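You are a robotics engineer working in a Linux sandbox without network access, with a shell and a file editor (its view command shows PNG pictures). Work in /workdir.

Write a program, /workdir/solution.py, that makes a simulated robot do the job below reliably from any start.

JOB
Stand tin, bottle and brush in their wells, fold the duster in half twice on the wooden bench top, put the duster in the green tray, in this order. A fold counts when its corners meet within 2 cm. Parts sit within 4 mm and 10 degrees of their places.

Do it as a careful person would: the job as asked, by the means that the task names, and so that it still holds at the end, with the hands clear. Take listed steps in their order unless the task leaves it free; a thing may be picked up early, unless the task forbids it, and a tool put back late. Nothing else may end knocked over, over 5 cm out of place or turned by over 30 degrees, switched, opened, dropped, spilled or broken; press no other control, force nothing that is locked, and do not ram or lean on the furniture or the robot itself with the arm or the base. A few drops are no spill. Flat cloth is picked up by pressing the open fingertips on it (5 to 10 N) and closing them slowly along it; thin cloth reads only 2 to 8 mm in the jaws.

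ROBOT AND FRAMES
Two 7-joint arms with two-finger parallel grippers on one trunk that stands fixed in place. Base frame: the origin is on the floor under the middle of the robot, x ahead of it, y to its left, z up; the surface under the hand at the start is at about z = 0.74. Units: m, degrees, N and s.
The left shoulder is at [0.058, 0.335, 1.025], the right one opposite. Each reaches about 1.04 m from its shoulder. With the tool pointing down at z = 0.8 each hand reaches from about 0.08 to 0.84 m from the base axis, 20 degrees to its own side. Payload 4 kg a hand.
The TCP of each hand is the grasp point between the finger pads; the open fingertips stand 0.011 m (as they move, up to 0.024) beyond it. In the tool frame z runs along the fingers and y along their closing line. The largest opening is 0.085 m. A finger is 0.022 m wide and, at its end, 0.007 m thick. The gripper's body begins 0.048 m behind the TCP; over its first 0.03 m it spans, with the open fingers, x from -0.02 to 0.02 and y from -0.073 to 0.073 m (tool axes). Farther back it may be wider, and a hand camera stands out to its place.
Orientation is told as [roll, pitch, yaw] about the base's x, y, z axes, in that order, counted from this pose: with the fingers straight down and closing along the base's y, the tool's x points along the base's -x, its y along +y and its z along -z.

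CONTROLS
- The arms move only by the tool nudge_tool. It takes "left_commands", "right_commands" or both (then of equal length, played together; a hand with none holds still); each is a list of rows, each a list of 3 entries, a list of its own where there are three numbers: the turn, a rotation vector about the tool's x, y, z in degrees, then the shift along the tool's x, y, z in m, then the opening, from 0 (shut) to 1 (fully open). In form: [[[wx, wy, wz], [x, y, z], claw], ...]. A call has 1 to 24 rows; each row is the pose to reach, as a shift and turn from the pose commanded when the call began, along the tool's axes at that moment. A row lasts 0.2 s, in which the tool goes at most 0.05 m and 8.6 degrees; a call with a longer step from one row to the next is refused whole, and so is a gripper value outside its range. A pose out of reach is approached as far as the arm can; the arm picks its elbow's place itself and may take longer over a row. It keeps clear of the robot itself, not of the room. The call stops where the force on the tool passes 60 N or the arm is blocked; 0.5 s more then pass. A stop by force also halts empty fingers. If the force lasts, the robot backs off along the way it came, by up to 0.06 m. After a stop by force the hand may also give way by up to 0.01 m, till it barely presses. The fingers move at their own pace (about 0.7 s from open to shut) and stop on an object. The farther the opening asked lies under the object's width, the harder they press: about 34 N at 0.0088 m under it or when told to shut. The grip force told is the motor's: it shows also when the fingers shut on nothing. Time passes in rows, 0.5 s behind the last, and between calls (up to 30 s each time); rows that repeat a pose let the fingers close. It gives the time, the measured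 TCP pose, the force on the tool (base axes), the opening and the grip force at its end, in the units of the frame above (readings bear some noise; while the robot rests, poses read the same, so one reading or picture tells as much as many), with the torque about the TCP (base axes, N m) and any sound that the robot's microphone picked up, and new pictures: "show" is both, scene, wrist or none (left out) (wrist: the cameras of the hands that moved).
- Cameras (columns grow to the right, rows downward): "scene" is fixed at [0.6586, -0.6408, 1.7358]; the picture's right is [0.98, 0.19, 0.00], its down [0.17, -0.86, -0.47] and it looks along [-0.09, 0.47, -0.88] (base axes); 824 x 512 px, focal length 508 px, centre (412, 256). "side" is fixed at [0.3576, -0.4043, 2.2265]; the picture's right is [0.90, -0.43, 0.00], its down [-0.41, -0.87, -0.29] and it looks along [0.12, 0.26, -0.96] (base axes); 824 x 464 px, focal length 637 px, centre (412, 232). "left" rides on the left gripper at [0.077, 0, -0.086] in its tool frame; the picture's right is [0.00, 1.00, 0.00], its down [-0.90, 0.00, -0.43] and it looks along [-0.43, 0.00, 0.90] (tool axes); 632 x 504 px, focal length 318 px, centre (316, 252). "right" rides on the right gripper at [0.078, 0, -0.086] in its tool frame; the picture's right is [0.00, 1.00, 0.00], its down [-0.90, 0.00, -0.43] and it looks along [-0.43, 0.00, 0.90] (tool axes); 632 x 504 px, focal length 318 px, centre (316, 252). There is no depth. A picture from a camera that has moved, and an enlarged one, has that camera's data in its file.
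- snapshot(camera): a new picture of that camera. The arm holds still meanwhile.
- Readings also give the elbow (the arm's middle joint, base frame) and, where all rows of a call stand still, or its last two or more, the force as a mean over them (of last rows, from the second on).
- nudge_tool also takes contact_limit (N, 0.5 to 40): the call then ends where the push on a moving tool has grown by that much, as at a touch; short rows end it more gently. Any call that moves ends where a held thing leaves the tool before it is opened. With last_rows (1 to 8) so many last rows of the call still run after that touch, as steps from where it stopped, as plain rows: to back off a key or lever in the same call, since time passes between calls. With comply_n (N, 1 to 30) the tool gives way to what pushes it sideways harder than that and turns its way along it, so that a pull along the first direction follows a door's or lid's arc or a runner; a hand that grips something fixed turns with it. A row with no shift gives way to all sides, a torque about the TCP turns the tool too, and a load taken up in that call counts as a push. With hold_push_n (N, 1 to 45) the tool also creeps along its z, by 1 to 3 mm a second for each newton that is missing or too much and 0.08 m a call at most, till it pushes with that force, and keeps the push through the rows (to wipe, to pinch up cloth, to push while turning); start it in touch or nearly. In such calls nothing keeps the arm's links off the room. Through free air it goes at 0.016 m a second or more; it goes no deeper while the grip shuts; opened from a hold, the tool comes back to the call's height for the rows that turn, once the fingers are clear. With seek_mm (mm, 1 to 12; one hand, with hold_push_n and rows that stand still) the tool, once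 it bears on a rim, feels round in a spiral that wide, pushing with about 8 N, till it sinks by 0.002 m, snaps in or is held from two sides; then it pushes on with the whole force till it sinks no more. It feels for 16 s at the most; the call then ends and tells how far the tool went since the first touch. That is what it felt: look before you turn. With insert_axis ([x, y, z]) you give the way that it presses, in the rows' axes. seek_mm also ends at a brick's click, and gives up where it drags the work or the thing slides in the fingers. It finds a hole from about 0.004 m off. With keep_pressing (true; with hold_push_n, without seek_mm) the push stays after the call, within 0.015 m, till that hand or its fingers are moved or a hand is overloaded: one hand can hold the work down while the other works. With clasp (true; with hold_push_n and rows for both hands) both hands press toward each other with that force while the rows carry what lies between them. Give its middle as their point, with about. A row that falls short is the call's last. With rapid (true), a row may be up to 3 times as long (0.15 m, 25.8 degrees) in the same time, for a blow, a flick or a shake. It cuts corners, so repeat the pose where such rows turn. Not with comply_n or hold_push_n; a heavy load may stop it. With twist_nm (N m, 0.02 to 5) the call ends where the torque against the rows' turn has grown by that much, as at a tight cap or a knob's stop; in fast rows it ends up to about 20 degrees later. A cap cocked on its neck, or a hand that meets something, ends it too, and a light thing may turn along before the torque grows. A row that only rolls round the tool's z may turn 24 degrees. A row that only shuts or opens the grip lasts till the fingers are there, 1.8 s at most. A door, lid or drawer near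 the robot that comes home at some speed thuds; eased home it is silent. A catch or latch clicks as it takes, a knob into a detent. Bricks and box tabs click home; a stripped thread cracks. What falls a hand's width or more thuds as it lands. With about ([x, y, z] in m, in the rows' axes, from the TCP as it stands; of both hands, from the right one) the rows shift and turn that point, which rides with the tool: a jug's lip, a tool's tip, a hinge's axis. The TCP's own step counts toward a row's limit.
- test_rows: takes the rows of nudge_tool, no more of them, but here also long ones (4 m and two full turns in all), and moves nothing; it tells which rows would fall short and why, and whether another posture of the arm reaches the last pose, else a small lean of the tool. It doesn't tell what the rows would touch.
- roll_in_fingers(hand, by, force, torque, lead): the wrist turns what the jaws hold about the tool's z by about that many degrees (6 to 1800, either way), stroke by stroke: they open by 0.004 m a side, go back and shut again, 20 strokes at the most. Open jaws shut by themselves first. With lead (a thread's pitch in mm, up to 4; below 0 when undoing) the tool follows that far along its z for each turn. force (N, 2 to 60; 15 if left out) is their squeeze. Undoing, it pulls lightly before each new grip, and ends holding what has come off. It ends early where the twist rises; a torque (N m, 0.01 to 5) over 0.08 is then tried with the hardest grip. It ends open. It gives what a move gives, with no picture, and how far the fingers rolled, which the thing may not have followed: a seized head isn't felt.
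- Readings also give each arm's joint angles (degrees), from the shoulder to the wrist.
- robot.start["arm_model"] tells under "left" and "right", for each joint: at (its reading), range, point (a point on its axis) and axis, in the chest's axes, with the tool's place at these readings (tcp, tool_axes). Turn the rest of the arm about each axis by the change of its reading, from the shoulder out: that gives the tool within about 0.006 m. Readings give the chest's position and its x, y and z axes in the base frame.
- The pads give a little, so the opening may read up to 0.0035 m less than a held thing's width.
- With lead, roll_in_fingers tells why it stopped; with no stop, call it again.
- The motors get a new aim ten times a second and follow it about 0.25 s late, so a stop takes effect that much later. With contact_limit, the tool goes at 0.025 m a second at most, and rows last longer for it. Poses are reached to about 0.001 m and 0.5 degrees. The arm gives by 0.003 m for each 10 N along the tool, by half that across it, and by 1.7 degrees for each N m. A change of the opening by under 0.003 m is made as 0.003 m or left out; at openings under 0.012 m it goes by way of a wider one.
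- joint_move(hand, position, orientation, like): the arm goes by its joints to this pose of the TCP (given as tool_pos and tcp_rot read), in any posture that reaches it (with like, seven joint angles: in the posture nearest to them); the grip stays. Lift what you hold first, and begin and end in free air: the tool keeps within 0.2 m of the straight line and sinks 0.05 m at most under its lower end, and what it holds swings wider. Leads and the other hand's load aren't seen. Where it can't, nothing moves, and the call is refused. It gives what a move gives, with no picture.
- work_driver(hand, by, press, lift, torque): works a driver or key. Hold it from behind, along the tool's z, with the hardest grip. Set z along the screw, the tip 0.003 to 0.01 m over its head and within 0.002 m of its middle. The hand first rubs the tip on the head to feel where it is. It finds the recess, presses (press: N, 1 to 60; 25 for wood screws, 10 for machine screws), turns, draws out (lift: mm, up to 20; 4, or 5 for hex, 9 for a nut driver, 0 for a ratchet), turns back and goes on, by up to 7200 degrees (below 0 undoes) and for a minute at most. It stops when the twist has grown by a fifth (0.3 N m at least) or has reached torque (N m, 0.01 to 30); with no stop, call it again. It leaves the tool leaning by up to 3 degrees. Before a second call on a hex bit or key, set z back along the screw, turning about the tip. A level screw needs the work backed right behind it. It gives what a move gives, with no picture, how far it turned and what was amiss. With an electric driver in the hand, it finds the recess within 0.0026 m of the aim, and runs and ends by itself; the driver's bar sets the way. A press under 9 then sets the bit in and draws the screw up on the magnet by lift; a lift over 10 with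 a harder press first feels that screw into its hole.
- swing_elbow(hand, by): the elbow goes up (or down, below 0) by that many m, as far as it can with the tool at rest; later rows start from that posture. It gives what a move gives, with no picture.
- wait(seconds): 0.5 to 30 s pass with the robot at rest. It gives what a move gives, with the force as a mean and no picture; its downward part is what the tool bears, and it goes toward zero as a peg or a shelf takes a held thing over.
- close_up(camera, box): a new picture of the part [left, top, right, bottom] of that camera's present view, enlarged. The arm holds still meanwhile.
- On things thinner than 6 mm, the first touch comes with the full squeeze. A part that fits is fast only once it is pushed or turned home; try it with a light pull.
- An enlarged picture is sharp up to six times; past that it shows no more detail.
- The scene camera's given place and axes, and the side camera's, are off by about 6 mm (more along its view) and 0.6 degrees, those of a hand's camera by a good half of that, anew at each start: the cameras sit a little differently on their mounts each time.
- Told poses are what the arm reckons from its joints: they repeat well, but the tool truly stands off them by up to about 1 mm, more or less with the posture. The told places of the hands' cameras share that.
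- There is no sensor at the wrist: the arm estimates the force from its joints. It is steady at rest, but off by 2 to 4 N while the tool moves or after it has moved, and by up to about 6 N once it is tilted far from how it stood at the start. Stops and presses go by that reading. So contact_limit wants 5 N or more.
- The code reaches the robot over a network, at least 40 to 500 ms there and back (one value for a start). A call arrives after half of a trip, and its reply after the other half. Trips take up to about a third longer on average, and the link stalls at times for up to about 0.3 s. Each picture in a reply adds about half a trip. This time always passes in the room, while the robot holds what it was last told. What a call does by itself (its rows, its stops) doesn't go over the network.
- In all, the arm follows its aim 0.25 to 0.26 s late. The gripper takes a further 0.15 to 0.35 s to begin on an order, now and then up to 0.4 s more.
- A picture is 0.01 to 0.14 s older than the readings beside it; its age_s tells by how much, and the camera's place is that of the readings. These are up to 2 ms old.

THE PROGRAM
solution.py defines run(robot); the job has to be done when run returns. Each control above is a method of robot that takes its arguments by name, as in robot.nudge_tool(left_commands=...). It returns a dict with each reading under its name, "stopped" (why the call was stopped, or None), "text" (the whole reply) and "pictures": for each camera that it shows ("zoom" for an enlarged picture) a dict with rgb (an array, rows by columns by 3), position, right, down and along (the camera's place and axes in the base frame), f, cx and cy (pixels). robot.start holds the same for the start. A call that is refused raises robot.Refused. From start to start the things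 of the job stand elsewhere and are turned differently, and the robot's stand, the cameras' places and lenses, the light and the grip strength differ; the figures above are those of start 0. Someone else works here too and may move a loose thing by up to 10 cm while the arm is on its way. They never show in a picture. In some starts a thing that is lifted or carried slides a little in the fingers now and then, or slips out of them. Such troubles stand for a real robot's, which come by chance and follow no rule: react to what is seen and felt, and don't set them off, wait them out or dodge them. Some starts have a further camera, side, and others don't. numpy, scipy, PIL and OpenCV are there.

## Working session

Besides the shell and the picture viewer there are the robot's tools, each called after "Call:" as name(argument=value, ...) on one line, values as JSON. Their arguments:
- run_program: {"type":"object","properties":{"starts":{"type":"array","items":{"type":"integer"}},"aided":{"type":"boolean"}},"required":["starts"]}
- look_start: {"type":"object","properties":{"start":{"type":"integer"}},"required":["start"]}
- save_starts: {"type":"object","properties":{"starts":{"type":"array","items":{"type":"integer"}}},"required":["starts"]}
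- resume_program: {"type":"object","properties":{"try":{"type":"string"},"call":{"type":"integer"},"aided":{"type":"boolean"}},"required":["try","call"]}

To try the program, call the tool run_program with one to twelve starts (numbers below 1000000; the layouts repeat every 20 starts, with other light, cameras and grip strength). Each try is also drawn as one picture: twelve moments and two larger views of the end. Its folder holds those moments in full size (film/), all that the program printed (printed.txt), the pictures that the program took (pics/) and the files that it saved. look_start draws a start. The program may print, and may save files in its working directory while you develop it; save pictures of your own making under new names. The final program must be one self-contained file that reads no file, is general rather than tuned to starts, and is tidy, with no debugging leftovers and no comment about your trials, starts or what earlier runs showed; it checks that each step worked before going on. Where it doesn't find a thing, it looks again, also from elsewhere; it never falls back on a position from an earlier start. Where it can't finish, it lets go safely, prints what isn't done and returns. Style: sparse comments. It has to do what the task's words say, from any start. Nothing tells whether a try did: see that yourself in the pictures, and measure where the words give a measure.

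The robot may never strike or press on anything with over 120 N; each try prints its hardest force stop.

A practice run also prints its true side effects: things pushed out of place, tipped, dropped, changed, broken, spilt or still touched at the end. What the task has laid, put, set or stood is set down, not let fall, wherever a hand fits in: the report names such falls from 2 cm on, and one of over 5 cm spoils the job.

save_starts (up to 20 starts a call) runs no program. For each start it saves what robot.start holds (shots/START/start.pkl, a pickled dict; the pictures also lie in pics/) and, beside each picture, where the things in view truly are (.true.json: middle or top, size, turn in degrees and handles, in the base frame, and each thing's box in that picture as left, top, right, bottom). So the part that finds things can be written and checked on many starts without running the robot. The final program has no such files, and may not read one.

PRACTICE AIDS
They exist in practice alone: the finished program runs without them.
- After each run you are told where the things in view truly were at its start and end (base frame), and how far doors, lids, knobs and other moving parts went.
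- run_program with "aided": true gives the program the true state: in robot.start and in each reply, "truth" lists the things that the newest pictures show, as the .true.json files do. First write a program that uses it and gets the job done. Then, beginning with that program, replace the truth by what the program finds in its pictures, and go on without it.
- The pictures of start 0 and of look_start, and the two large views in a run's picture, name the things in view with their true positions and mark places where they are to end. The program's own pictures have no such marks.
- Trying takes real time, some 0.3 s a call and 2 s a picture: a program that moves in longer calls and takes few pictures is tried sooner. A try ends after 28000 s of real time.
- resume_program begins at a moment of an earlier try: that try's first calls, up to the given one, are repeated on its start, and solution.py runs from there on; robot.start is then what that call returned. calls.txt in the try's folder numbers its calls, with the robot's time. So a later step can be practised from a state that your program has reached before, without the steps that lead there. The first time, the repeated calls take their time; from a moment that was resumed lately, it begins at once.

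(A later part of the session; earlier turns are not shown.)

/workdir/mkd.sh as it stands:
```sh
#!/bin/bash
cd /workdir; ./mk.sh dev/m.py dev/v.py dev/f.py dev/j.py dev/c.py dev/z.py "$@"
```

Call:
run_program(starts=[438,449,452,451,420,506,512,513,514,515,516,517], aided=true)

```text
start 438: the program ran to its end; ended at 278 s after 145 calls; force stops 0; side effects: none; picture: runs/064_start438/film.png
truly, at the start (base frame, m): green tray middle [0.589, -0.331, 0.752], turned 150.0 degrees; polish tin middle [0.755, 0.189, 0.758], turned -116.0 degrees; oil bottle middle [0.536, 0.246, 0.789], turned -117.0 degrees; track brush middle [0.731, 0.027, 0.783], turned -98.0 degrees; duster middle [0.54, 0.01, 0.742], its own corners [[0.365, 0.149, 0.741], [0.398, -0.161, 0.741], [0.715, -0.126, 0.742], [0.68, 0.169, 0.741]], 98% lying open; wooden bench top top [0.561, -0.075, 0.74], turned 90.0 degrees; green tray top [0.624, -0.351, 0.744], turned 150.0 degrees; guide block middle [0.545, 0.405, 0.751], turned -90.0 degrees; guide block middle [0.615, 0.405, 0.751], turned -90.0 degrees; sash stile middle [0.615, 0.48, 0.8], turned -180.0 degrees; roller carton middle [0.425, -0.56, 0.75], turned 0.0 degrees; rivet carton middle [0.56, -0.56, 0.748], turned 0.0 degrees; sash roller middle [0.52, 0.49, 0.758], turned -90.0 degrees; sash stile middle [0.615, 0.565, 0.8], turned -180.0 degrees; sash roller middle [0.52, 0.575, 0.758], turned -90.0 degrees
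truly, at the end (base frame, m): green tray middle [0.59, -0.334, 0.752], turned 150.0 degrees; polish tin middle [0.532, -0.231, 0.762], turned -119.0 degrees; oil bottle middle [0.497, -0.292, 0.793], turned -113.0 degrees; track brush middle [0.467, -0.344, 0.787], turned -64.0 degrees; duster middle [0.625, -0.35, 0.748], its own corners [[0.593, -0.247, 0.75], [0.594, -0.25, 0.745], [0.598, -0.246, 0.746], [0.601, -0.248, 0.749]], 27% lying open; wooden bench top top [0.561, -0.075, 0.74], turned 90.0 degrees; green tray top [0.625, -0.354, 0.744], turned 150.0 degrees; dust seal middle [0.44, 0.575, 0.752], turned -90.0 degrees; sash roller middle [0.52, 0.575, 0.758], turned -90.0 degrees; sash roller middle [0.52, 0.49, 0.758], turned -90.0 degrees; roller rail middle [0.405, 0.775, 0.762], turned -90.0 degrees; sash stile middle [0.615, 0.565, 0.8], turned -180.0 degrees; sash stile middle [0.615, 0.48, 0.8], turned -180.0 degrees; guide block middle [0.545, 0.405, 0.751], turned -90.0 degrees; rivet carton middle [0.56, -0.56, 0.748], turned 0.0 degrees; guide block middle [0.615, 0.405, 0.751], turned -90.0 degrees
truly, parts that move: brown card box inner wall turns from 90 (shut) to 0 (open) degrees: -0 at the start, -0 to -0 on the way, -0 at the end; brown card box right front ear turns from 90 (shut) to 0 (open) degrees: -0 at the start, -0 to -0 on the way, -0 at the end; brown card box wall top turns from 90 (shut) to 0 (open) degrees: -0 at the start, -0 to -0 on the way, -0 at the end; brown card box front wall turns from 90 (shut) to 0 (open) degrees: -0 at the start, -0 to -0 on the way, -0 at the end; brown card box right side turns from 90 (shut) to 0 (open) degrees: 0 at the start, 0 to 0 on the way, 0 at the end; brown card box left front ear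 turns from 90 (shut) to 0 (open) degrees: -0 at the start, -0 to -0 on the way, -0 at the end

start 449: the program ran to its end; ended at 287 s after 139 calls; force stops 0; side effects: none; picture: runs/064_start449/film.png
truly, at the start (base frame, m): green tray middle [0.503, -0.374, 0.752], turned 17.0 degrees; polish tin middle [0.578, 0.278, 0.758], turned -29.0 degrees; oil bottle middle [0.584, 0.155, 0.789], turned -88.0 degrees; track brush middle [0.673, 0.168, 0.783], turned -168.0 degrees; duster middle [0.49, -0.04, 0.742], its own corners [[0.315, 0.099, 0.741], [0.348, -0.211, 0.741], [0.665, -0.176, 0.742], [0.63, 0.119, 0.741]], 98% lying open; wooden bench top top [0.511, -0.125, 0.74], turned 90.0 degrees; green tray top [0.465, -0.386, 0.744], turned 17.0 degrees; guide block middle [0.495, 0.355, 0.751], turned -90.0 degrees; guide block middle [0.565, 0.355, 0.751], turned -90.0 degrees; sash stile middle [0.565, 0.43, 0.8], turned -180.0 degrees; sash roller middle [0.47, 0.44, 0.758], turned -90.0 degrees; sash stile middle [0.565, 0.515, 0.8], turned -180.0 degrees
truly, at the end (base frame, m): green tray middle [0.502, -0.374, 0.752], turned 18.0 degrees; polish tin middle [0.618, -0.401, 0.762], turned -25.0 degrees; oil bottle middle [0.596, -0.333, 0.793], turned -81.0 degrees; track brush middle [0.578, -0.275, 0.787], turned 119.0 degrees; duster middle [0.464, -0.382, 0.747], its own corners [[0.368, -0.332, 0.749], [0.37, -0.337, 0.745], [0.371, -0.33, 0.746], [0.375, -0.329, 0.749]], 27% lying open; wooden bench top top [0.511, -0.125, 0.74], turned 90.0 degrees; green tray top [0.464, -0.386, 0.744], turned 18.0 degrees; dust seal middle [0.39, 0.525, 0.752], turned -90.0 degrees; sash roller middle [0.47, 0.525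, 0.758], turned -90.0 degrees; roller rail middle [0.355, 0.725, 0.762], turned -90.0 degrees; sash roller middle [0.47, 0.44, 0.758], turned -90.0 degrees; sash stile middle [0.565, 0.515, 0.8], turned -180.0 degrees; sash stile middle [0.565, 0.43, 0.8], turned -180.0 degrees; guide block middle [0.495, 0.355, 0.751], turned -90.0 degrees; guide block middle [0.565, 0.355, 0.751], turned -90.0 degrees; roller carton middle [0.375, -0.61, 0.75], turned 0.0 degrees
truly, parts that move: brown card box left front ear turns from 90 (shut) to 0 (open) degrees: -0 at the start, -0 to -0 on the way, -0 at the end; brown card box right front ear turns from 90 (shut) to 0 (open) degrees: -0 at the start, -0 to -0 on the way, -0 at the end; brown card box front wall turns from 90 (shut) to 0 (open) degrees: -0 at the start, -0 to -0 on the way, -0 at the end; brown card box right side turns from 90 (shut) to 0 (open) degrees: 0 at the start, 0 to 0 on the way, 0 at the end

start 452: the program ran to its end; ended at 225 s after 147 calls; force stops 0; side effects: none; picture: runs/064_start452/film.png
truly, at the start (base frame, m): green tray middle [0.578, -0.259, 0.752], turned -11.0 degrees; polish tin middle [0.668, 0.288, 0.758], turned -98.0 degrees; oil bottle middle [0.441, 0.335, 0.789], turned 40.0 degrees; track brush middle [0.632, 0.363, 0.783], turned 88.0 degrees; duster middle [0.549, 0.067, 0.742], its own corners [[0.375, 0.207, 0.741], [0.407, -0.104, 0.741], [0.724, -0.07, 0.742], [0.689, 0.227, 0.741]], 98% lying open; wooden bench top top [0.562, -0.025, 0.74], turned 90.0 degrees; green tray top [0.539, -0.251, 0.744], turned -11.0 degrees; guide block middle [0.545, 0.455, 0.751], turned -90.0 degrees; guide block middle [0.615, 0.455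, 0.751], turned -90.0 degrees; sash stile middle [0.615, 0.53, 0.8], turned -180.0 degrees; sash roller middle [0.52, 0.54, 0.758], turned -90.0 degrees
truly, at the end (base frame, m): green tray middle [0.578, -0.258, 0.752], turned -11.0 degrees; polish tin middle [0.667, -0.337, 0.762], turned -94.0 degrees; oil bottle middle [0.68, -0.268, 0.793], turned 35.0 degrees; track brush middle [0.692, -0.208, 0.787], turned -22.0 degrees; duster middle [0.54, -0.247, 0.748], its own corners [[0.48, -0.156, 0.75], [0.479, -0.161, 0.745], [0.483, -0.155, 0.746], [0.489, -0.156, 0.749]], 26% lying open; wooden bench top top [0.562, -0.025, 0.74], turned 90.0 degrees; green tray top [0.539, -0.251, 0.744], turned -11.0 degrees; sash roller middle [0.52, 0.54, 0.758], turned -90.0 degrees; guide block middle [0.545, 0.455, 0.751], turned -90.0 degrees; sash stile middle [0.615, 0.53, 0.8], turned -180.0 degrees; sash stile middle [0.615, 0.615, 0.8], turned -180.0 degrees; guide block middle [0.615, 0.455, 0.751], turned -90.0 degrees; roller carton middle [0.425, -0.51, 0.75], turned 0.0 degrees; rivet carton middle [0.56, -0.51, 0.748], turned 0.0 degrees
truly, parts that move: brown card box inner wall turns from 90 (shut) to 0 (open) degrees: -0 at the start, -0 to -0 on the way, -0 at the end; brown card box left front ear turns from 90 (shut) to 0 (open) degrees: -0 at the start, -0 to -0 on the way, -0 at the end; brown card box wall top turns from 90 (shut) to 0 (open) degrees: -0 at the start, -0 to -0 on the way, -0 at the end; brown card box front wall turns from 90 (shut) to 0 (open) degrees: -0 at the start, -0 to -0 on the way, -0 at the end; brown card box right side turns from 90 (shut) to 0 (open) degrees: 0 at the start, 0 to 0 on the way, 0 at the end

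start 451: the program ran to its end; ended at 326 s after 184 calls; force stops 0; side effects: none; picture: runs/064_start451/film.png
truly, at the start (base frame, m): green tray middle [0.593, -0.261, 0.752], turned -25.0 degrees; polish tin middle [0.736, 0.301, 0.758], turned -75.0 degrees; oil bottle middle [0.497, 0.343, 0.789], turned 33.0 degrees; track brush middle [0.658, 0.37, 0.783], turned -75.0 degrees; duster middle [0.54, 0.11, 0.742], its own corners [[0.365, 0.249, 0.741], [0.398, -0.061, 0.741], [0.715, -0.026, 0.742], [0.679, 0.27, 0.741]], 98% lying open; wooden bench top top [0.561, 0.025, 0.74], turned 90.0 degrees; green tray top [0.556, -0.244, 0.744], turned -25.0 degrees; guide block middle [0.545, 0.505, 0.751], turned -90.0 degrees; guide block middle [0.615, 0.505, 0.751], turned -90.0 degrees; sash stile middle [0.615, 0.58, 0.8], turned -180.0 degrees; sash roller middle [0.52, 0.59, 0.758], turned -90.0 degrees; sash stile middle [0.615, 0.665, 0.8], turned -180.0 degrees; sash roller middle [0.52, 0.675, 0.758], turned -90.0 degrees; dust seal middle [0.44, 0.675, 0.752], turned -90.0 degrees
truly, at the end (base frame, m): green tray middle [0.591, -0.254, 0.752], turned -27.0 degrees; polish tin middle [0.655, -0.355, 0.762], turned -79.0 degrees; oil bottle middle [0.687, -0.29, 0.793], turned 30.0 degrees; track brush middle [0.714, -0.236, 0.787], turned 169.0 degrees; duster middle [0.553, -0.228, 0.748], its own corners [[0.511, -0.129, 0.75], [0.514, -0.13, 0.745], [0.516, -0.128, 0.747], [0.52, -0.129, 0.749]], 27% lying open; wooden bench top top [0.561, 0.025, 0.74], turned 90.0 degrees; green tray top [0.555, -0.236, 0.744], turned -27.0 degrees; dust seal middle [0.44, 0.675, 0.752], turned -90.0 degrees; sash roller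 middle [0.52, 0.59, 0.758], turned -90.0 degrees; guide block middle [0.545, 0.505, 0.751], turned -90.0 degrees; sash roller middle [0.52, 0.675, 0.758], turned -90.0 degrees; sash stile middle [0.615, 0.58, 0.8], turned -180.0 degrees; sash stile middle [0.615, 0.665, 0.8], turned -180.0 degrees; guide block middle [0.615, 0.505, 0.751], turned -90.0 degrees; roller rail middle [0.405, 0.875, 0.762], turned -90.0 degrees; rivet carton middle [0.56, -0.46, 0.748], turned 0.0 degrees
truly, parts that move: brown card box inner wall turns from 90 (shut) to 0 (open) degrees: -0 at the start, -0 to -0 on the way, -0 at the end; brown card box wall top turns from 90 (shut) to 0 (open) degrees: -0 at the start, -0 to -0 on the way, -0 at the end; brown card box front wall turns from 90 (shut) to 0 (open) degrees: -0 at the start, -0 to -0 on the way, -0 at the end; brown card box left front ear turns from 90 (shut) to 0 (open) degrees: -0 at the start, -0 to -0 on the way, -0 at the end

start 420: the program ran to its end; ended at 249 s after 135 calls; force stops 0; side effects: none; picture: runs/064_start420/film.png
truly, at the start (base frame, m): green tray middle [0.648, -0.282, 0.752], turned 2.0 degrees; polish tin middle [0.59, 0.267, 0.758], turned 67.0 degrees; oil bottle middle [0.762, 0.12, 0.789], turned -82.0 degrees; track brush middle [0.734, 0.186, 0.783], turned 8.0 degrees; duster middle [0.59, 0.01, 0.742], its own corners [[0.415, 0.149, 0.741], [0.448, -0.161, 0.741], [0.765, -0.126, 0.742], [0.73, 0.169, 0.741]], 98% lying open; wooden bench top top [0.611, -0.075, 0.74], turned 90.0 degrees; green tray top [0.608, -0.284, 0.744], turned 2.0 degrees; guide block middle [0.595, 0.405, 0.751], turned -90.0 degrees
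truly, at the end (base frame, m): green tray middle [0.648, -0.282, 0.752], turned 2.0 degrees; polish tin middle [0.752, -0.339, 0.762], turned 68.0 degrees; oil bottle middle [0.749, -0.268, 0.793], turned -79.0 degrees; track brush middle [0.748, -0.209, 0.787], turned -80.0 degrees; duster middle [0.603, -0.277, 0.747], its own corners [[0.522, -0.207, 0.75], [0.526, -0.207, 0.745], [0.526, -0.203, 0.747], [0.528, -0.203, 0.749]], 26% lying open; wooden bench top top [0.611, -0.075, 0.74], turned 90.0 degrees; green tray top [0.608, -0.283, 0.744], turned 2.0 degrees; dust seal middle [0.49, 0.575, 0.752], turned -90.0 degrees; sash roller middle [0.57, 0.575, 0.758], turned -90.0 degrees; sash roller middle [0.57, 0.49, 0.758], turned -90.0 degrees; roller rail middle [0.455, 0.775, 0.762], turned -90.0 degrees; guide block middle [0.595, 0.405, 0.751], turned -90.0 degrees; sash stile middle [0.665, 0.565, 0.8], turned -180.0 degrees; sash stile middle [0.665, 0.48, 0.8], turned -180.0 degrees; guide block middle [0.665, 0.405, 0.751], turned -90.0 degrees; rivet carton middle [0.61, -0.56, 0.748], turned 0.0 degrees
truly, parts that move: brown card box inner wall turns from 90 (shut) to 0 (open) degrees: -0 at the start, -0 to -0 on the way, -0 at the end; brown card box left front ear turns from 90 (shut) to 0 (open) degrees: -0 at the start, -0 to -0 on the way, -0 at the end; brown card box wall top turns from 90 (shut) to 0 (open) degrees: -0 at the start, -0 to -0 on the way, -0 at the end; brown card box right front ear turns from 90 (shut) to 0 (open) degrees: -0 at the start, -0 to -0 on the way, -0 at the end; brown card box front wall turns from 90 (shut) to 0 (open) degrees: -0 at the start, -0 to -0 on the way, -0 at the end; brown card box right side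 turns from 90 (shut) to 0 (open) degrees: 0 at the start, 0 to 0 on the way, 0 at the end

start 506: the program ran to its end; ended at 246 s after 133 calls; force stops 0; side effects: none; picture: runs/064_start506/film.png
truly, at the start (base frame, m): green tray middle [0.604, -0.267, 0.752], turned 81.0 degrees; polish tin middle [0.722, 0.235, 0.758], turned 105.0 degrees; oil bottle middle [0.44, 0.272, 0.789], turned -83.0 degrees; track brush middle [0.608, 0.289, 0.783], turned 14.0 degrees; duster middle [0.54, 0.06, 0.742], its own corners [[0.365, 0.199, 0.741], [0.398, -0.111, 0.741], [0.715, -0.076, 0.742], [0.68, 0.219, 0.741]], 98% lying open; wooden bench top top [0.561, -0.025, 0.74], turned 90.0 degrees; green tray top [0.598, -0.306, 0.744], turned 81.0 degrees; guide block middle [0.545, 0.455, 0.751], turned -90.0 degrees; guide block middle [0.615, 0.455, 0.751], turned -90.0 degrees; sash stile middle [0.615, 0.53, 0.8], turned -180.0 degrees; sash roller middle [0.52, 0.54, 0.758], turned -90.0 degrees; rivet carton middle [0.56, -0.51, 0.748], turned 0.0 degrees; roller carton middle [0.425, -0.51, 0.75], turned 0.0 degrees
truly, at the end (base frame, m): green tray middle [0.604, -0.267, 0.752], turned 81.0 degrees; polish tin middle [0.683, -0.176, 0.762], turned 107.0 degrees; oil bottle middle [0.611, -0.165, 0.793], turned -104.0 degrees; track brush middle [0.551, -0.155, 0.787], turned -5.0 degrees; duster middle [0.597, -0.304, 0.747], its own corners [[0.505, -0.361, 0.75], [0.513, -0.365, 0.745], [0.507, -0.36, 0.746], [0.505, -0.356, 0.749]], 26% lying open; wooden bench top top [0.561, -0.025, 0.74], turned 90.0 degrees; green tray top [0.598, -0.306, 0.744], turned 81.0 degrees; sash roller middle [0.52, 0.54, 0.758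], turned -90.0 degrees; sash roller middle [0.52, 0.625, 0.758], turned -90.0 degrees; guide block middle [0.545, 0.455, 0.751], turned -90.0 degrees; sash stile middle [0.615, 0.53, 0.8], turned -180.0 degrees; sash stile middle [0.615, 0.615, 0.8], turned -180.0 degrees; roller rail middle [0.405, 0.825, 0.762], turned -90.0 degrees; guide block middle [0.615, 0.455, 0.751], turned -90.0 degrees; rivet carton middle [0.56, -0.51, 0.748], turned 0.0 degrees; roller carton middle [0.425, -0.51, 0.75], turned 0.0 degrees
truly, parts that move: brown card box inner wall turns from 90 (shut) to 0 (open) degrees: -0 at the start, -0 to -0 on the way, -0 at the end; brown card box right front ear turns from 90 (shut) to 0 (open) degrees: -0 at the start, -0 to -0 on the way, -0 at the end; brown card box wall top turns from 90 (shut) to 0 (open) degrees: -0 at the start, -0 to -0 on the way, -0 at the end; brown card box front wall turns from 90 (shut) to 0 (open) degrees: -0 at the start, -0 to -0 on the way, -0 at the end; brown card box right side turns from 90 (shut) to 0 (open) degrees: 0 at the start, 0 to 0 on the way, 0 at the end; brown card box left front ear turns from 90 (shut) to 0 (open) degrees: -0 at the start, -0 to -0 on the way, -0 at the end

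start 512: the program ran to its end; ended at 252 s after 147 calls; force stops 0; side effects: none; picture: runs/064_start512/film.png
truly, at the start (base frame, m): green tray middle [0.578, -0.259, 0.752], turned -11.0 degrees; polish tin middle [0.668, 0.288, 0.758], turned -98.0 degrees; oil bottle middle [0.441, 0.335, 0.789], turned 40.0 degrees; track brush middle [0.632, 0.363, 0.783], turned 88.0 degrees; duster middle [0.549, 0.067, 0.742], its own corners [[0.375, 0.207, 0.741], [0.407, -0.104, 0.741], [0.724, -0.07, 0.742], [0.689, 0.227, 0.741]], 98% lying open; wooden bench top top [0.562, -0.025, 0.74], turned 90.0 degrees; green tray top [0.539, -0.251, 0.744], turned -11.0 degrees; guide block middle [0.545, 0.455, 0.751], turned -90.0 degrees; guide block middle [0.615, 0.455, 0.751], turned -90.0 degrees; sash stile middle [0.615, 0.53, 0.8], turned -180.0 degrees; rivet carton middle [0.56, -0.51, 0.748], turned 0.0 degrees; sash roller middle [0.52, 0.54, 0.758], turned -90.0 degrees; roller carton middle [0.425, -0.51, 0.75], turned 0.0 degrees
truly, at the end (base frame, m): green tray middle [0.579, -0.259, 0.752], turned -11.0 degrees; polish tin middle [0.668, -0.338, 0.762], turned -94.0 degrees; oil bottle middle [0.682, -0.268, 0.793], turned 35.0 degrees; track brush middle [0.692, -0.21, 0.787], turned -22.0 degrees; duster middle [0.536, -0.246, 0.747], its own corners [[0.473, -0.158, 0.75], [0.475, -0.161, 0.745], [0.477, -0.156, 0.746], [0.48, -0.157, 0.749]], 26% lying open; wooden bench top top [0.562, -0.025, 0.74], turned 90.0 degrees; green tray top [0.54, -0.251, 0.744], turned -11.0 degrees; dust seal middle [0.44, 0.625, 0.752], turned -90.0 degrees; sash roller middle [0.52, 0.54, 0.758], turned -90.0 degrees; sash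 roller middle [0.52, 0.625, 0.758], turned -90.0 degrees; guide block middle [0.545, 0.455, 0.751], turned -90.0 degrees; sash stile middle [0.615, 0.53, 0.8], turned -180.0 degrees; sash stile middle [0.615, 0.615, 0.8], turned -180.0 degrees; roller rail middle [0.405, 0.825, 0.762], turned -90.0 degrees; guide block middle [0.615, 0.455, 0.751], turned -90.0 degrees; roller carton middle [0.425, -0.51, 0.75], turned 0.0 degrees
truly, parts that move: brown card box inner wall turns from 90 (shut) to 0 (open) degrees: -0 at the start, -0 to -0 on the way, -0 at the end; brown card box left front ear turns from 90 (shut) to 0 (open) degrees: -0 at the start, -0 to -0 on the way, -0 at the end; brown card box front wall turns from 90 (shut) to 0 (open) degrees: -0 at the start, -0 to -0 on the way, -0 at the end; brown card box right side turns from 90 (shut) to 0 (open) degrees: 0 at the start, 0 to 0 on the way, 0 at the end

start 513: the program ran to its end; ended at 313 s after 139 calls; force stops 0; side effects: none; picture: runs/064_start513/film.png
truly, at the start (base frame, m): green tray middle [0.567, -0.299, 0.752], turned 78.0 degrees; polish tin middle [0.674, 0.293, 0.758], turned 12.0 degrees; oil bottle middle [0.547, 0.247, 0.79], turned -115.0 degrees; track brush middle [0.611, 0.325, 0.783], turned -131.0 degrees; duster middle [0.528, 0.087, 0.742], its own corners [[0.355, 0.224, 0.741], [0.388, -0.082, 0.741], [0.701, -0.049, 0.742], [0.669, 0.243, 0.741]], 96% lying open; wooden bench top top [0.562, -0.025, 0.74], turned 90.0 degrees; green tray top [0.559, -0.338, 0.744], turned 78.0 degrees; guide block middle [0.545, 0.455, 0.751], turned -90.0 degrees; guide block middle [0.615, 0.455, 0.751], turned -90.0 degrees; sash stile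 middle [0.615, 0.53, 0.8], turned -180.0 degrees; sash roller middle [0.52, 0.54, 0.758], turned -90.0 degrees; sash stile middle [0.615, 0.615, 0.8], turned -180.0 degrees; rivet carton middle [0.56, -0.51, 0.748], turned 0.0 degrees; roller carton middle [0.425, -0.51, 0.75], turned 0.0 degrees; dust seal middle [0.44, 0.625, 0.752], turned -90.0 degrees
truly, at the end (base frame, m): green tray middle [0.566, -0.296, 0.752], turned 78.0 degrees; polish tin middle [0.648, -0.208, 0.762], turned 11.0 degrees; oil bottle middle [0.577, -0.194, 0.793], turned -132.0 degrees; track brush middle [0.519, -0.181, 0.787], turned -129.0 degrees; duster middle [0.557, -0.331, 0.747], its own corners [[0.462, -0.384, 0.75], [0.47, -0.387, 0.745], [0.463, -0.382, 0.746], [0.462, -0.379, 0.749]], 26% lying open; wooden bench top top [0.562, -0.025, 0.74], turned 90.0 degrees; green tray top [0.558, -0.335, 0.744], turned 78.0 degrees; dust seal middle [0.44, 0.625, 0.752], turned -90.0 degrees; sash roller middle [0.52, 0.54, 0.758], turned -90.0 degrees; guide block middle [0.545, 0.455, 0.751], turned -90.0 degrees; sash stile middle [0.615, 0.615, 0.8], turned -180.0 degrees; guide block middle [0.615, 0.455, 0.751], turned -90.0 degrees; rivet carton middle [0.56, -0.51, 0.748], turned 0.0 degrees; roller carton middle [0.425, -0.51, 0.75], turned 0.0 degrees
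truly, parts that move: brown card box right front ear turns from 90 (shut) to 0 (open) degrees: -0 at the start, -0 to -0 on the way, -0 at the end; brown card box inner wall turns from 90 (shut) to 0 (open) degrees: -0 at the start, -0 to -0 on the way, -0 at the end; brown card box wall top turns from 90 (shut) to 0 (open) degrees: -0 at the start, -0 to -0 on the way, -0 at the end; brown card box front wall turns from 90 (shut) to 0 (open) degrees: -0 at the start, -0 to -0 on the way, -0 at the end; brown card box right side turns from 90 (shut) to 0 (open) degrees: 0 at the start, 0 to 0 on the way, 0 at the end; brown card box left front ear turns from 90 (shut) to 0 (open) degrees: -0 at the start, -0 to -0 on the way, -0 at the end

start 514: the program ran to its end; ended at 264 s after 143 calls; force stops 0; side effects: none; picture: runs/064_start514/film.png
truly, at the start (base frame, m): green tray middle [0.497, -0.319, 0.752], turned 3.0 degrees; polish tin middle [0.57, 0.221, 0.758], turned 159.0 degrees; oil bottle middle [0.461, 0.24, 0.789], turned 170.0 degrees; track brush middle [0.637, 0.117, 0.783], turned 143.0 degrees; duster middle [0.42, 0.019, 0.742], its own corners [[0.246, 0.159, 0.741], [0.277, -0.152, 0.741], [0.594, -0.118, 0.742], [0.56, 0.178, 0.741]], 98% lying open; wooden bench top top [0.462, -0.075, 0.74], turned 90.0 degrees; green tray top [0.457, -0.321, 0.744], turned 3.0 degrees; guide block middle [0.515, 0.405, 0.751], turned -90.0 degrees; guide block middle [0.445, 0.405, 0.751], turned -90.0 degrees; sash stile middle [0.515, 0.48, 0.8], turned -180.0 degrees; rivet carton middle [0.46, -0.56, 0.748], turned 0.0 degrees; sash roller middle [0.42, 0.49, 0.758], turned -90.0 degrees
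truly, at the end (base frame, m): green tray middle [0.497, -0.321, 0.752], turned 3.0 degrees; polish tin middle [0.602, -0.376, 0.762], turned 168.0 degrees; oil bottle middle [0.598, -0.305, 0.793], turned 167.0 degrees; track brush middle [0.594, -0.246, 0.787], turned 94.0 degrees; duster middle [0.455, -0.318, 0.747], its own corners [[0.376, -0.243, 0.75], [0.375, -0.25, 0.745], [0.378, -0.243, 0.746], [0.383, -0.242, 0.749]], 25% lying open; wooden bench top top [0.462, -0.075, 0.74], turned 90.0 degrees; green tray top [0.457, -0.323, 0.744], turned 3.0 degrees; dust seal middle [0.34, 0.575, 0.752], turned -90.0 degrees; sash roller middle [0.42, 0.575, 0.758], turned -90.0 degrees; sash roller middle [0.42, 0.49, 0.758], turned -90.0 degrees; sash stile middle [0.515, 0.565, 0.8], turned -180.0 degrees; sash stile middle [0.515, 0.48, 0.8], turned -180.0 degrees; guide block middle [0.445, 0.405, 0.751], turned -90.0 degrees; roller rail middle [0.305, 0.775, 0.762], turned -90.0 degrees; guide block middle [0.515, 0.405, 0.751], turned -90.0 degrees; rivet carton middle [0.46, -0.56, 0.748], turned 0.0 degrees
truly, parts that move: brown card box inner wall turns from 90 (shut) to 0 (open) degrees: -0 at the start, -0 to -0 on the way, -0 at the end; brown card box wall top turns from 90 (shut) to 0 (open) degrees: -0 at the start, -0 to -0 on the way, -0 at the end; brown card box front wall turns from 90 (shut) to 0 (open) degrees: -0 at the start, -0 to -0 on the way, -0 at the end; brown card box left front ear turns from 90 (shut) to 0 (open) degrees: -0 at the start, -0 to -0 on the way, -0 at the end; brown card box left side turns from 90 (shut) to 0 (open) degrees: 0 at the start, 0 to 0 on the way, 0 at the end

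start 515: the program ran to its end; ended at 244 s after 140 calls; force stops 0; side effects: none; picture: runs/064_start515/film.png
truly, at the start (base frame, m): green tray middle [0.416, -0.207, 0.752], turned 16.0 degrees; polish tin middle [0.652, 0.248, 0.758], turned -96.0 degrees; oil bottle middle [0.379, 0.351, 0.789], turned 154.0 degrees; track brush middle [0.467, 0.287, 0.783], turned -165.0 degrees; duster middle [0.416, 0.105, 0.742], its own corners [[0.233, 0.234, 0.741], [0.285, -0.075, 0.741], [0.599, -0.02, 0.742], [0.545, 0.273, 0.741]], 98% lying open; wooden bench top top [0.462, 0.025, 0.74], turned 90.0 degrees; green tray top [0.377, -0.218, 0.744], turned 16.0 degrees; guide block middle [0.445, 0.505, 0.751], turned -90.0 degrees; guide block middle [0.515, 0.505, 0.751], turned -90.0 degrees; sash stile middle [0.515, 0.58, 0.8], turned -180.0 degrees; sash roller middle [0.42, 0.59, 0.758], turned -90.0 degrees
truly, at the end (base frame, m): green tray middle [0.416, -0.208, 0.752], turned 16.0 degrees; polish tin middle [0.531, -0.238, 0.762], turned -120.0 degrees; oil bottle middle [0.511, -0.17, 0.793], turned 159.0 degrees; track brush middle [0.495, -0.113, 0.787], turned -135.0 degrees; duster middle [0.375, -0.213, 0.747], its own corners [[0.282, -0.157, 0.75], [0.285, -0.161, 0.745], [0.285, -0.154, 0.746], [0.288, -0.153, 0.749]], 27% lying open; wooden bench top top [0.462, 0.025, 0.74], turned 90.0 degrees; green tray top [0.377, -0.219, 0.744], turned 16.0 degrees; sash roller middle [0.42, 0.59, 0.758], turned -90.0 degrees; sash stile middle [0.515, 0.58, 0.8], turned -180.0 degrees; guide block middle [0.445, 0.505, 0.751], turned -90.0 degrees; dust seal middle [0.34, 0.675, 0.752], turned -90.0 degrees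; sash roller middle [0.42, 0.675, 0.758], turned -90.0 degrees; sash stile middle [0.515, 0.665, 0.8], turned -180.0 degrees; guide block middle [0.515, 0.505, 0.751], turned -90.0 degrees; roller rail middle [0.305, 0.875, 0.762], turned -90.0 degrees; roller carton middle [0.325, -0.46, 0.75], turned 0.0 degrees
truly, parts that move: brown card box right front ear turns from 90 (shut) to 0 (open) degrees: -0 at the start, -0 to -0 on the way, -0 at the end; brown card box inner wall turns from 90 (shut) to 0 (open) degrees: -0 at the start, -0 to -0 on the way, -0 at the end; brown card box wall top turns from 90 (shut) to 0 (open) degrees: -0 at the start, -0 to -0 on the way, -0 at the end; brown card box front wall turns from 90 (shut) to 0 (open) degrees: -0 at the start, -0 to -0 on the way, -0 at the end; brown card box right side turns from 90 (shut) to 0 (open) degrees: 0 at the start, 0 to 0 on the way, 0 at the end; brown card box left front ear turns from 90 (shut) to 0 (open) degrees: -0 at the start, -0 to -0 on the way, -0 at the end

start 516: the program ran to its end; ended at 268 s after 132 calls; force stops 0; side effects: none; picture: runs/064_start516/film.png
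truly, at the start (base frame, m): green tray middle [0.56, -0.395, 0.752], turned -7.0 degrees; polish tin middle [0.482, 0.17, 0.758], turned 33.0 degrees; oil bottle middle [0.736, -0.04, 0.789], turned -109.0 degrees; track brush middle [0.69, 0.156, 0.783], turned -106.0 degrees; duster middle [0.515, -0.06, 0.742], its own corners [[0.331, 0.067, 0.741], [0.386, -0.241, 0.741], [0.699, -0.183, 0.742], [0.643, 0.11, 0.741]], 98% lying open; wooden bench top top [0.562, -0.125, 0.74], turned 90.0 degrees; green tray top [0.521, -0.39, 0.744], turned -7.0 degrees; rivet carton middle [0.56, -0.61, 0.748], turned 0.0 degrees; roller carton middle [0.425, -0.61, 0.75], turned 0.0 degrees; guide block middle [0.545, 0.355, 0.751], turned -90.0 degrees; guide block middle [0.615, 0.355, 0.751], turned -90.0 degrees; sash stile middle [0.615, 0.43, 0.8], turned -180.0 degrees
truly, at the end (base frame, m): green tray middle [0.557, -0.401, 0.752], turned -7.0 degrees; polish tin middle [0.651, -0.474, 0.762], turned 31.0 degrees; oil bottle middle [0.66, -0.403, 0.793], turned -109.0 degrees; track brush middle [0.668, -0.344, 0.787], turned 166.0 degrees; duster middle [0.515, -0.386, 0.747], its own corners [[0.444, -0.304, 0.75], [0.447, -0.306, 0.745], [0.449, -0.302, 0.746], [0.452, -0.302, 0.749]], 27% lying open; wooden bench top top [0.562, -0.125, 0.74], turned 90.0 degrees; green tray top [0.518, -0.397, 0.744], turned -7.0 degrees; dust seal middle [0.44, 0.525, 0.752], turned -90.0 degrees; roller rail middle [0.405, 0.725, 0.762], turned -90.0 degrees; sash roller middle [0.52, 0.525, 0.758], turned -90.0 degrees; sash roller middle [0.52, 0.44, 0.758], turned -90.0 degrees; sash stile middle [0.615, 0.515, 0.8], turned -180.0 degrees; sash stile middle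 [0.615, 0.43, 0.8], turned -180.0 degrees; guide block middle [0.545, 0.355, 0.751], turned -90.0 degrees; roller carton middle [0.425, -0.61, 0.75], turned 0.0 degrees; rivet carton middle [0.56, -0.61, 0.748], turned 0.0 degrees
truly, parts that move: brown card box inner wall turns from 90 (shut) to 0 (open) degrees: -0 at the start, -0 to -0 on the way, -0 at the end; brown card box left front ear turns from 90 (shut) to 0 (open) degrees: -0 at the start, -0 to -0 on the way, -0 at the end; brown card box front wall turns from 90 (shut) to 0 (open) degrees: -0 at the start, -0 to -0 on the way, -0 at the end; brown card box wall top turns from 90 (shut) to 0 (open) degrees: -0 at the start, -0 to -0 on the way, -0 at the end

start 517: the program ran to its end; ended at 261 s after 160 calls; force stops 0; side effects: none; picture: runs/064_start517/film.png
truly, at the start (base frame, m): green tray middle [0.533, -0.279, 0.752], turned -21.0 degrees; polish tin middle [0.544, 0.279, 0.758], turned 126.0 degrees; oil bottle middle [0.742, 0.243, 0.789], turned -64.0 degrees; track brush middle [0.638, 0.269, 0.783], turned 138.0 degrees; duster middle [0.54, 0.06, 0.742], its own corners [[0.365, 0.199, 0.741], [0.398, -0.111, 0.741], [0.715, -0.076, 0.742], [0.68, 0.219, 0.741]], 98% lying open; wooden bench top top [0.561, -0.025, 0.74], turned 90.0 degrees; green tray top [0.496, -0.265, 0.744], turned -21.0 degrees; guide block middle [0.545, 0.455, 0.751], turned -90.0 degrees; guide block middle [0.615, 0.455, 0.751], turned -90.0 degrees; rivet carton middle [0.56, -0.51, 0.748], turned 0.0 degrees; sash stile middle [0.615, 0.53, 0.8], turned -180.0 degrees; roller carton middle [0.425, -0.51, 0.75], turned 0.0 degrees; sash roller middle [0.52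, 0.54, 0.758], turned -90.0 degrees
truly, at the end (base frame, m): green tray middle [0.532, -0.278, 0.752], turned -21.0 degrees; polish tin middle [0.604, -0.372, 0.762], turned 136.0 degrees; oil bottle middle [0.63, -0.306, 0.793], turned -66.0 degrees; track brush middle [0.652, -0.249, 0.787], turned 27.0 degrees; duster middle [0.49, -0.258, 0.747], its own corners [[0.441, -0.162, 0.75], [0.442, -0.165, 0.745], [0.443, -0.16, 0.747], [0.448, -0.162, 0.749]], 27% lying open; wooden bench top top [0.561, -0.025, 0.74], turned 90.0 degrees; green tray top [0.494, -0.264, 0.744], turned -21.0 degrees; dust seal middle [0.44, 0.625, 0.752], turned -90.0 degrees; sash roller middle [0.52, 0.54, 0.758], turned -90.0 degrees; sash roller middle [0.52, 0.625, 0.758], turned -90.0 degrees; guide block middle [0.545, 0.455, 0.751], turned -90.0 degrees; sash stile middle [0.615, 0.53, 0.8], turned -180.0 degrees; sash stile middle [0.615, 0.615, 0.8], turned -180.0 degrees; roller rail middle [0.405, 0.825, 0.762], turned -90.0 degrees; guide block middle [0.615, 0.455, 0.751], turned -90.0 degrees; roller carton middle [0.425, -0.51, 0.75], turned 0.0 degrees
truly, parts that move: brown card box inner wall turns from 90 (shut) to 0 (open) degrees: -0 at the start, -0 to -0 on the way, -0 at the end; brown card box wall top turns from 90 (shut) to 0 (open) degrees: -0 at the start, -0 to -0 on the way, -0 at the end; brown card box left front ear turns from 90 (shut) to 0 (open) degrees: -0 at the start, -0 to -0 on the way, -0 at the end; brown card box front wall turns from 90 (shut) to 0 (open) degrees: -0 at the start, -0 to -0 on the way, -0 at the end; brown card box right front ear turns from 90 (shut) to 0 (open) degrees: -0 at the start, -0 to -0 on the way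, -0 at the end; brown card box right side turns from 90 (shut) to 0 (open) degrees: 0 at the start, 0 to 0 on the way, 0 at the end
```

```bash
cd /workdir; cat > fl.sh <<'E'
#!/bin/bash
# compact fold log of the newest run
cd /workdir; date; n=${1:-$(ls runs | tail -1 | cut -d_ -f1)}
for d in runs/${n}_start*; do echo -n "${d#runs/*start} "; grep -a -e 'folds 1 top' -e '^aim' -e '^twice' -e 'pinch w.*0-3' -e 'folds 2.* top' $d/log.txt | sed -E 's/^[0-9]+s //; s/seen \[[^]]*\] [0-9.]+ yaw-?[0-9]+ folds //; s/top[0-9]+ //; s/ len.*//; s/left in //; s/right in //; s/pinch (w[0-9./]*) .*/\1/; s/intray \[[^]]*\] ([0-9]+) (MAX [0-9]+).*/T\1 \2/' | uniq | tr '\n' '|' | cut -c1-330; echo
grep -a -e OFF -e CARRY -e LYING -e 'NOT SEATED' -e Stopped -e Error -e ROLLED -e UNPINCH -e touch $d/log.txt | cut -c1-150 | sed 's/^/    /'; done
E
chmod +x fl.sh; ./fl.sh
```

```text
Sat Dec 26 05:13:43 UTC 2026
420 1 0-3(-5 3 2) 1-2(-2 0 2)|twice [-0.7 -0.2]|aim 15.8 17.2 top 20.7 along 1.3/-0.2|w4.0/4.3|2 MAX 11 0-3(-9 -2 1) 1-2(-3 -6 -1) 3-2(3 2 3)|2 T86 MAX 7|

438 1 0-3(-5 3 1) 1-2(-2 1 1)|twice [0.2 1.4]|aim 14.5 19.4 top 22.9 along -2.2/-4.1|w3.2/6.8|2 MAX 13 0-3(-10 0 1) 1-2(-6 -8 -1) 3-2(4 0 3)|2 T84 MAX 8|

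    OFF 26s right 0 0 [719. 130. 828.] -159 [41. 16.] [ 41  58   3  72  54  14 -68] stopped in row 2 (right hand): the held thing left the tool; stopped i
    26s tin CARRY False 49.6->38.8
    30s tin let go NOT SEATED w60.4 inhand[-56.1   8.6 141.9] tilt0 z0 well[180.3 344.5]
    128s brush touch 15 w21.6 inhand[ 3.2 -1.2  7.8] tilt2 z19 well[ 0.3 -2.2]
449 1 0-3(-6 2 1) 1-2(-2 1 1)|twice [-1.3 -0.6]|aim 16.9 15.9 top 19.9 along 1.6/0.2|w6.0/6.4|2 MAX 14 0-3(-12 0 1) 1-2(-8 -6 -2) 3-2(4 0 2)|2 T87 MAX 10|

    130s brush touch 16 w21.6 inhand[1.2 0.3 7.6] tilt1 z20 well[0.1 2.1]
451 1 0-3(-8 1 1) 1-2(-3 0 2)|twice [-0.8  0.1]|aim 18.1 15.7 top 21.2 along 2.3/1.9|w3.2/3.5|2 MAX 11 0-3(-11 -3 1) 1-2(0 -5 -1) 3-2(5 4 3)|2 T90 MAX 9|

    40s tin touch 13 w49.3 inhand[-19.2   0.4  33.1] tilt0 z4 well[-0.2  0.1]
    67s tin touch 13 w49.3 inhand[-19.4  -0.2  32.8] tilt0 z4 well[-95.7 111.3]
    71s tin let go NOT SEATED w60.5 inhand[-19.9  -1.5 132.4] tilt0 z4 well[-96.7 111.3]
    OFF 84s right 0 0 [ 557. -244.  841.] -170 [0. 0.] [-11  44 -35  90  29  55 -23] stopped in row 2 (right hand): the held thing left the tool; stopped 
    84s tin CARRY False 50.0->39.2
    88s tin let go NOT SEATED w60.5 inhand[ -2.4   1.3 179.3] tilt0 z4 well[-97.7 110.3]
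452 1 0-3(-9 2 1) 1-2(-2 1 1)|twice [0.4 0.9]|aim 18.6 15.4 top 20.9 along 0.8/-0.6|w6.7/3.1|2 MAX 18 0-3(-12 -2 1) 1-2(-7 -11 -2) 3-2(6 1 2)|2 T87 MAX 12|

506 1 0-3(-6 2 1) 1-2(-4 1 1)|twice [0.4 0.9]|aim 19.2 13.9 top 18.9 along -0.7/-2.1|w3.2/4.5|2 MAX 14 0-3(-8 2 1) 1-2(-7 -6 -1) 3-2(5 1 3)|2 T91 MAX 13|

512 1 0-3(-9 1 1) 1-2(-3 0 2)|twice [-1.   0.6]|aim 19.7 14.4 top 20.4 along 1.0/0.6|w3.2/4.5|2 MAX 13 0-3(-9 -1 1) 1-2(-5 -7 -1) 3-2(3 2 3)|2 T85 MAX 8|

513 1 0-3(-6 2 1) 1-2(-2 0 2)|twice [-1.7  1.7]|aim 15.7 17.6 top 21.6 along 0.1/-0.9|w4.0/3.5|2 MAX 14 0-3(-8 1 1) 1-2(-7 -7 -1) 3-2(4 0 3)|2 T92 MAX 12|

    97s bottle touch 15 w34.3 inhand[-0.4 -0.3  8.5] tilt4 z18 well[ 0.8 -0.8]
    144s brush touch 15 w22.0 inhand[ 4.4 -0.3  6. ] tilt0 z19 well[2.5 0.6]
514 1 0-3(-8 1 1) 1-2(-3 0 2)|twice [ 1.5 -0.3]|1 0-3(-8 1 1) 1-2(-3 0 2)|twice [1.4 0. ]|aim 17.5 15.9 top 21.4 along 0.6/0.1|w6.1/6.1|2 MAX 16 0-3(-12 -3 1) 1-2(-4 -10 -2) 3-2(5 2 2)|2 T87 MAX 12|

    99s brush touch 16 w22.0 inhand[3.8 0.  9.8] tilt1 z20 well[-0.1 -1.4]
515 1 0-3(-8 1 1) 1-2(-2 0 2)|twice [-0.6 -0.7]|aim 16.8 16.4 top 21.4 along 0.7/0.3|w3.8/4.6|2 MAX 16 0-3(-11 -2 1) 1-2(-3 -10 -1) 3-2(6 2 3)|2 T90 MAX 9|

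516 1 0-3(-8 1 1) 1-2(-1 -1 2)|twice [0.8 0.7]|aim 17.2 17.5 top 22.0 along 1.2/1.3|w5.9/5.9|2 MAX 13 0-3(-13 -1 1) 1-2(-4 -5 -1) 3-2(5 2 3)|2 T91 MAX 8|

    118s brush touch 16 w22.0 inhand[ 3.  -0.3  8. ] tilt0 z20 well[ 0.3 -2.3]
517 1 0-3(-10 0 1) 1-2(-1 -1 2)|twice [1.  0.1]|aim 18.6 13.4 top 18.9 along 1.3/1.9|w3.2/4.0|2 MAX 14 0-3(-9 0 1) 1-2(-4 -8 -1) 3-2(6 1 3)|2 T89 MAX 8|

    38s tin touch 4 w49.6 inhand[-3.4  0.  29.6] tilt0 z4 well[0.  1.2]
    72s bottle touch 7 w33.6 inhand[-3.3 -0.1 17.2] tilt1 z4 well[ 0.2 -0. ]
    91s brush CARRY False 22.0->20.0
    96s brush let go NOT SEATED w32.4 inhand[-23.4  -0.1 146.3] tilt0 z0 well[-17.3 519. ]
```

```bash
cd /workdir; sed -i '/span = span.moved(span.ahead \* 0.0023)/d' dev/c.py; ./mkd.sh; awk 'length>120{print FILENAME": "FNR": "length}' solution.py; cp solution.py v/final_b.py; diff v/final_a.py v/final_b.py | grep -c '^[<>]'
```

```text
75
```

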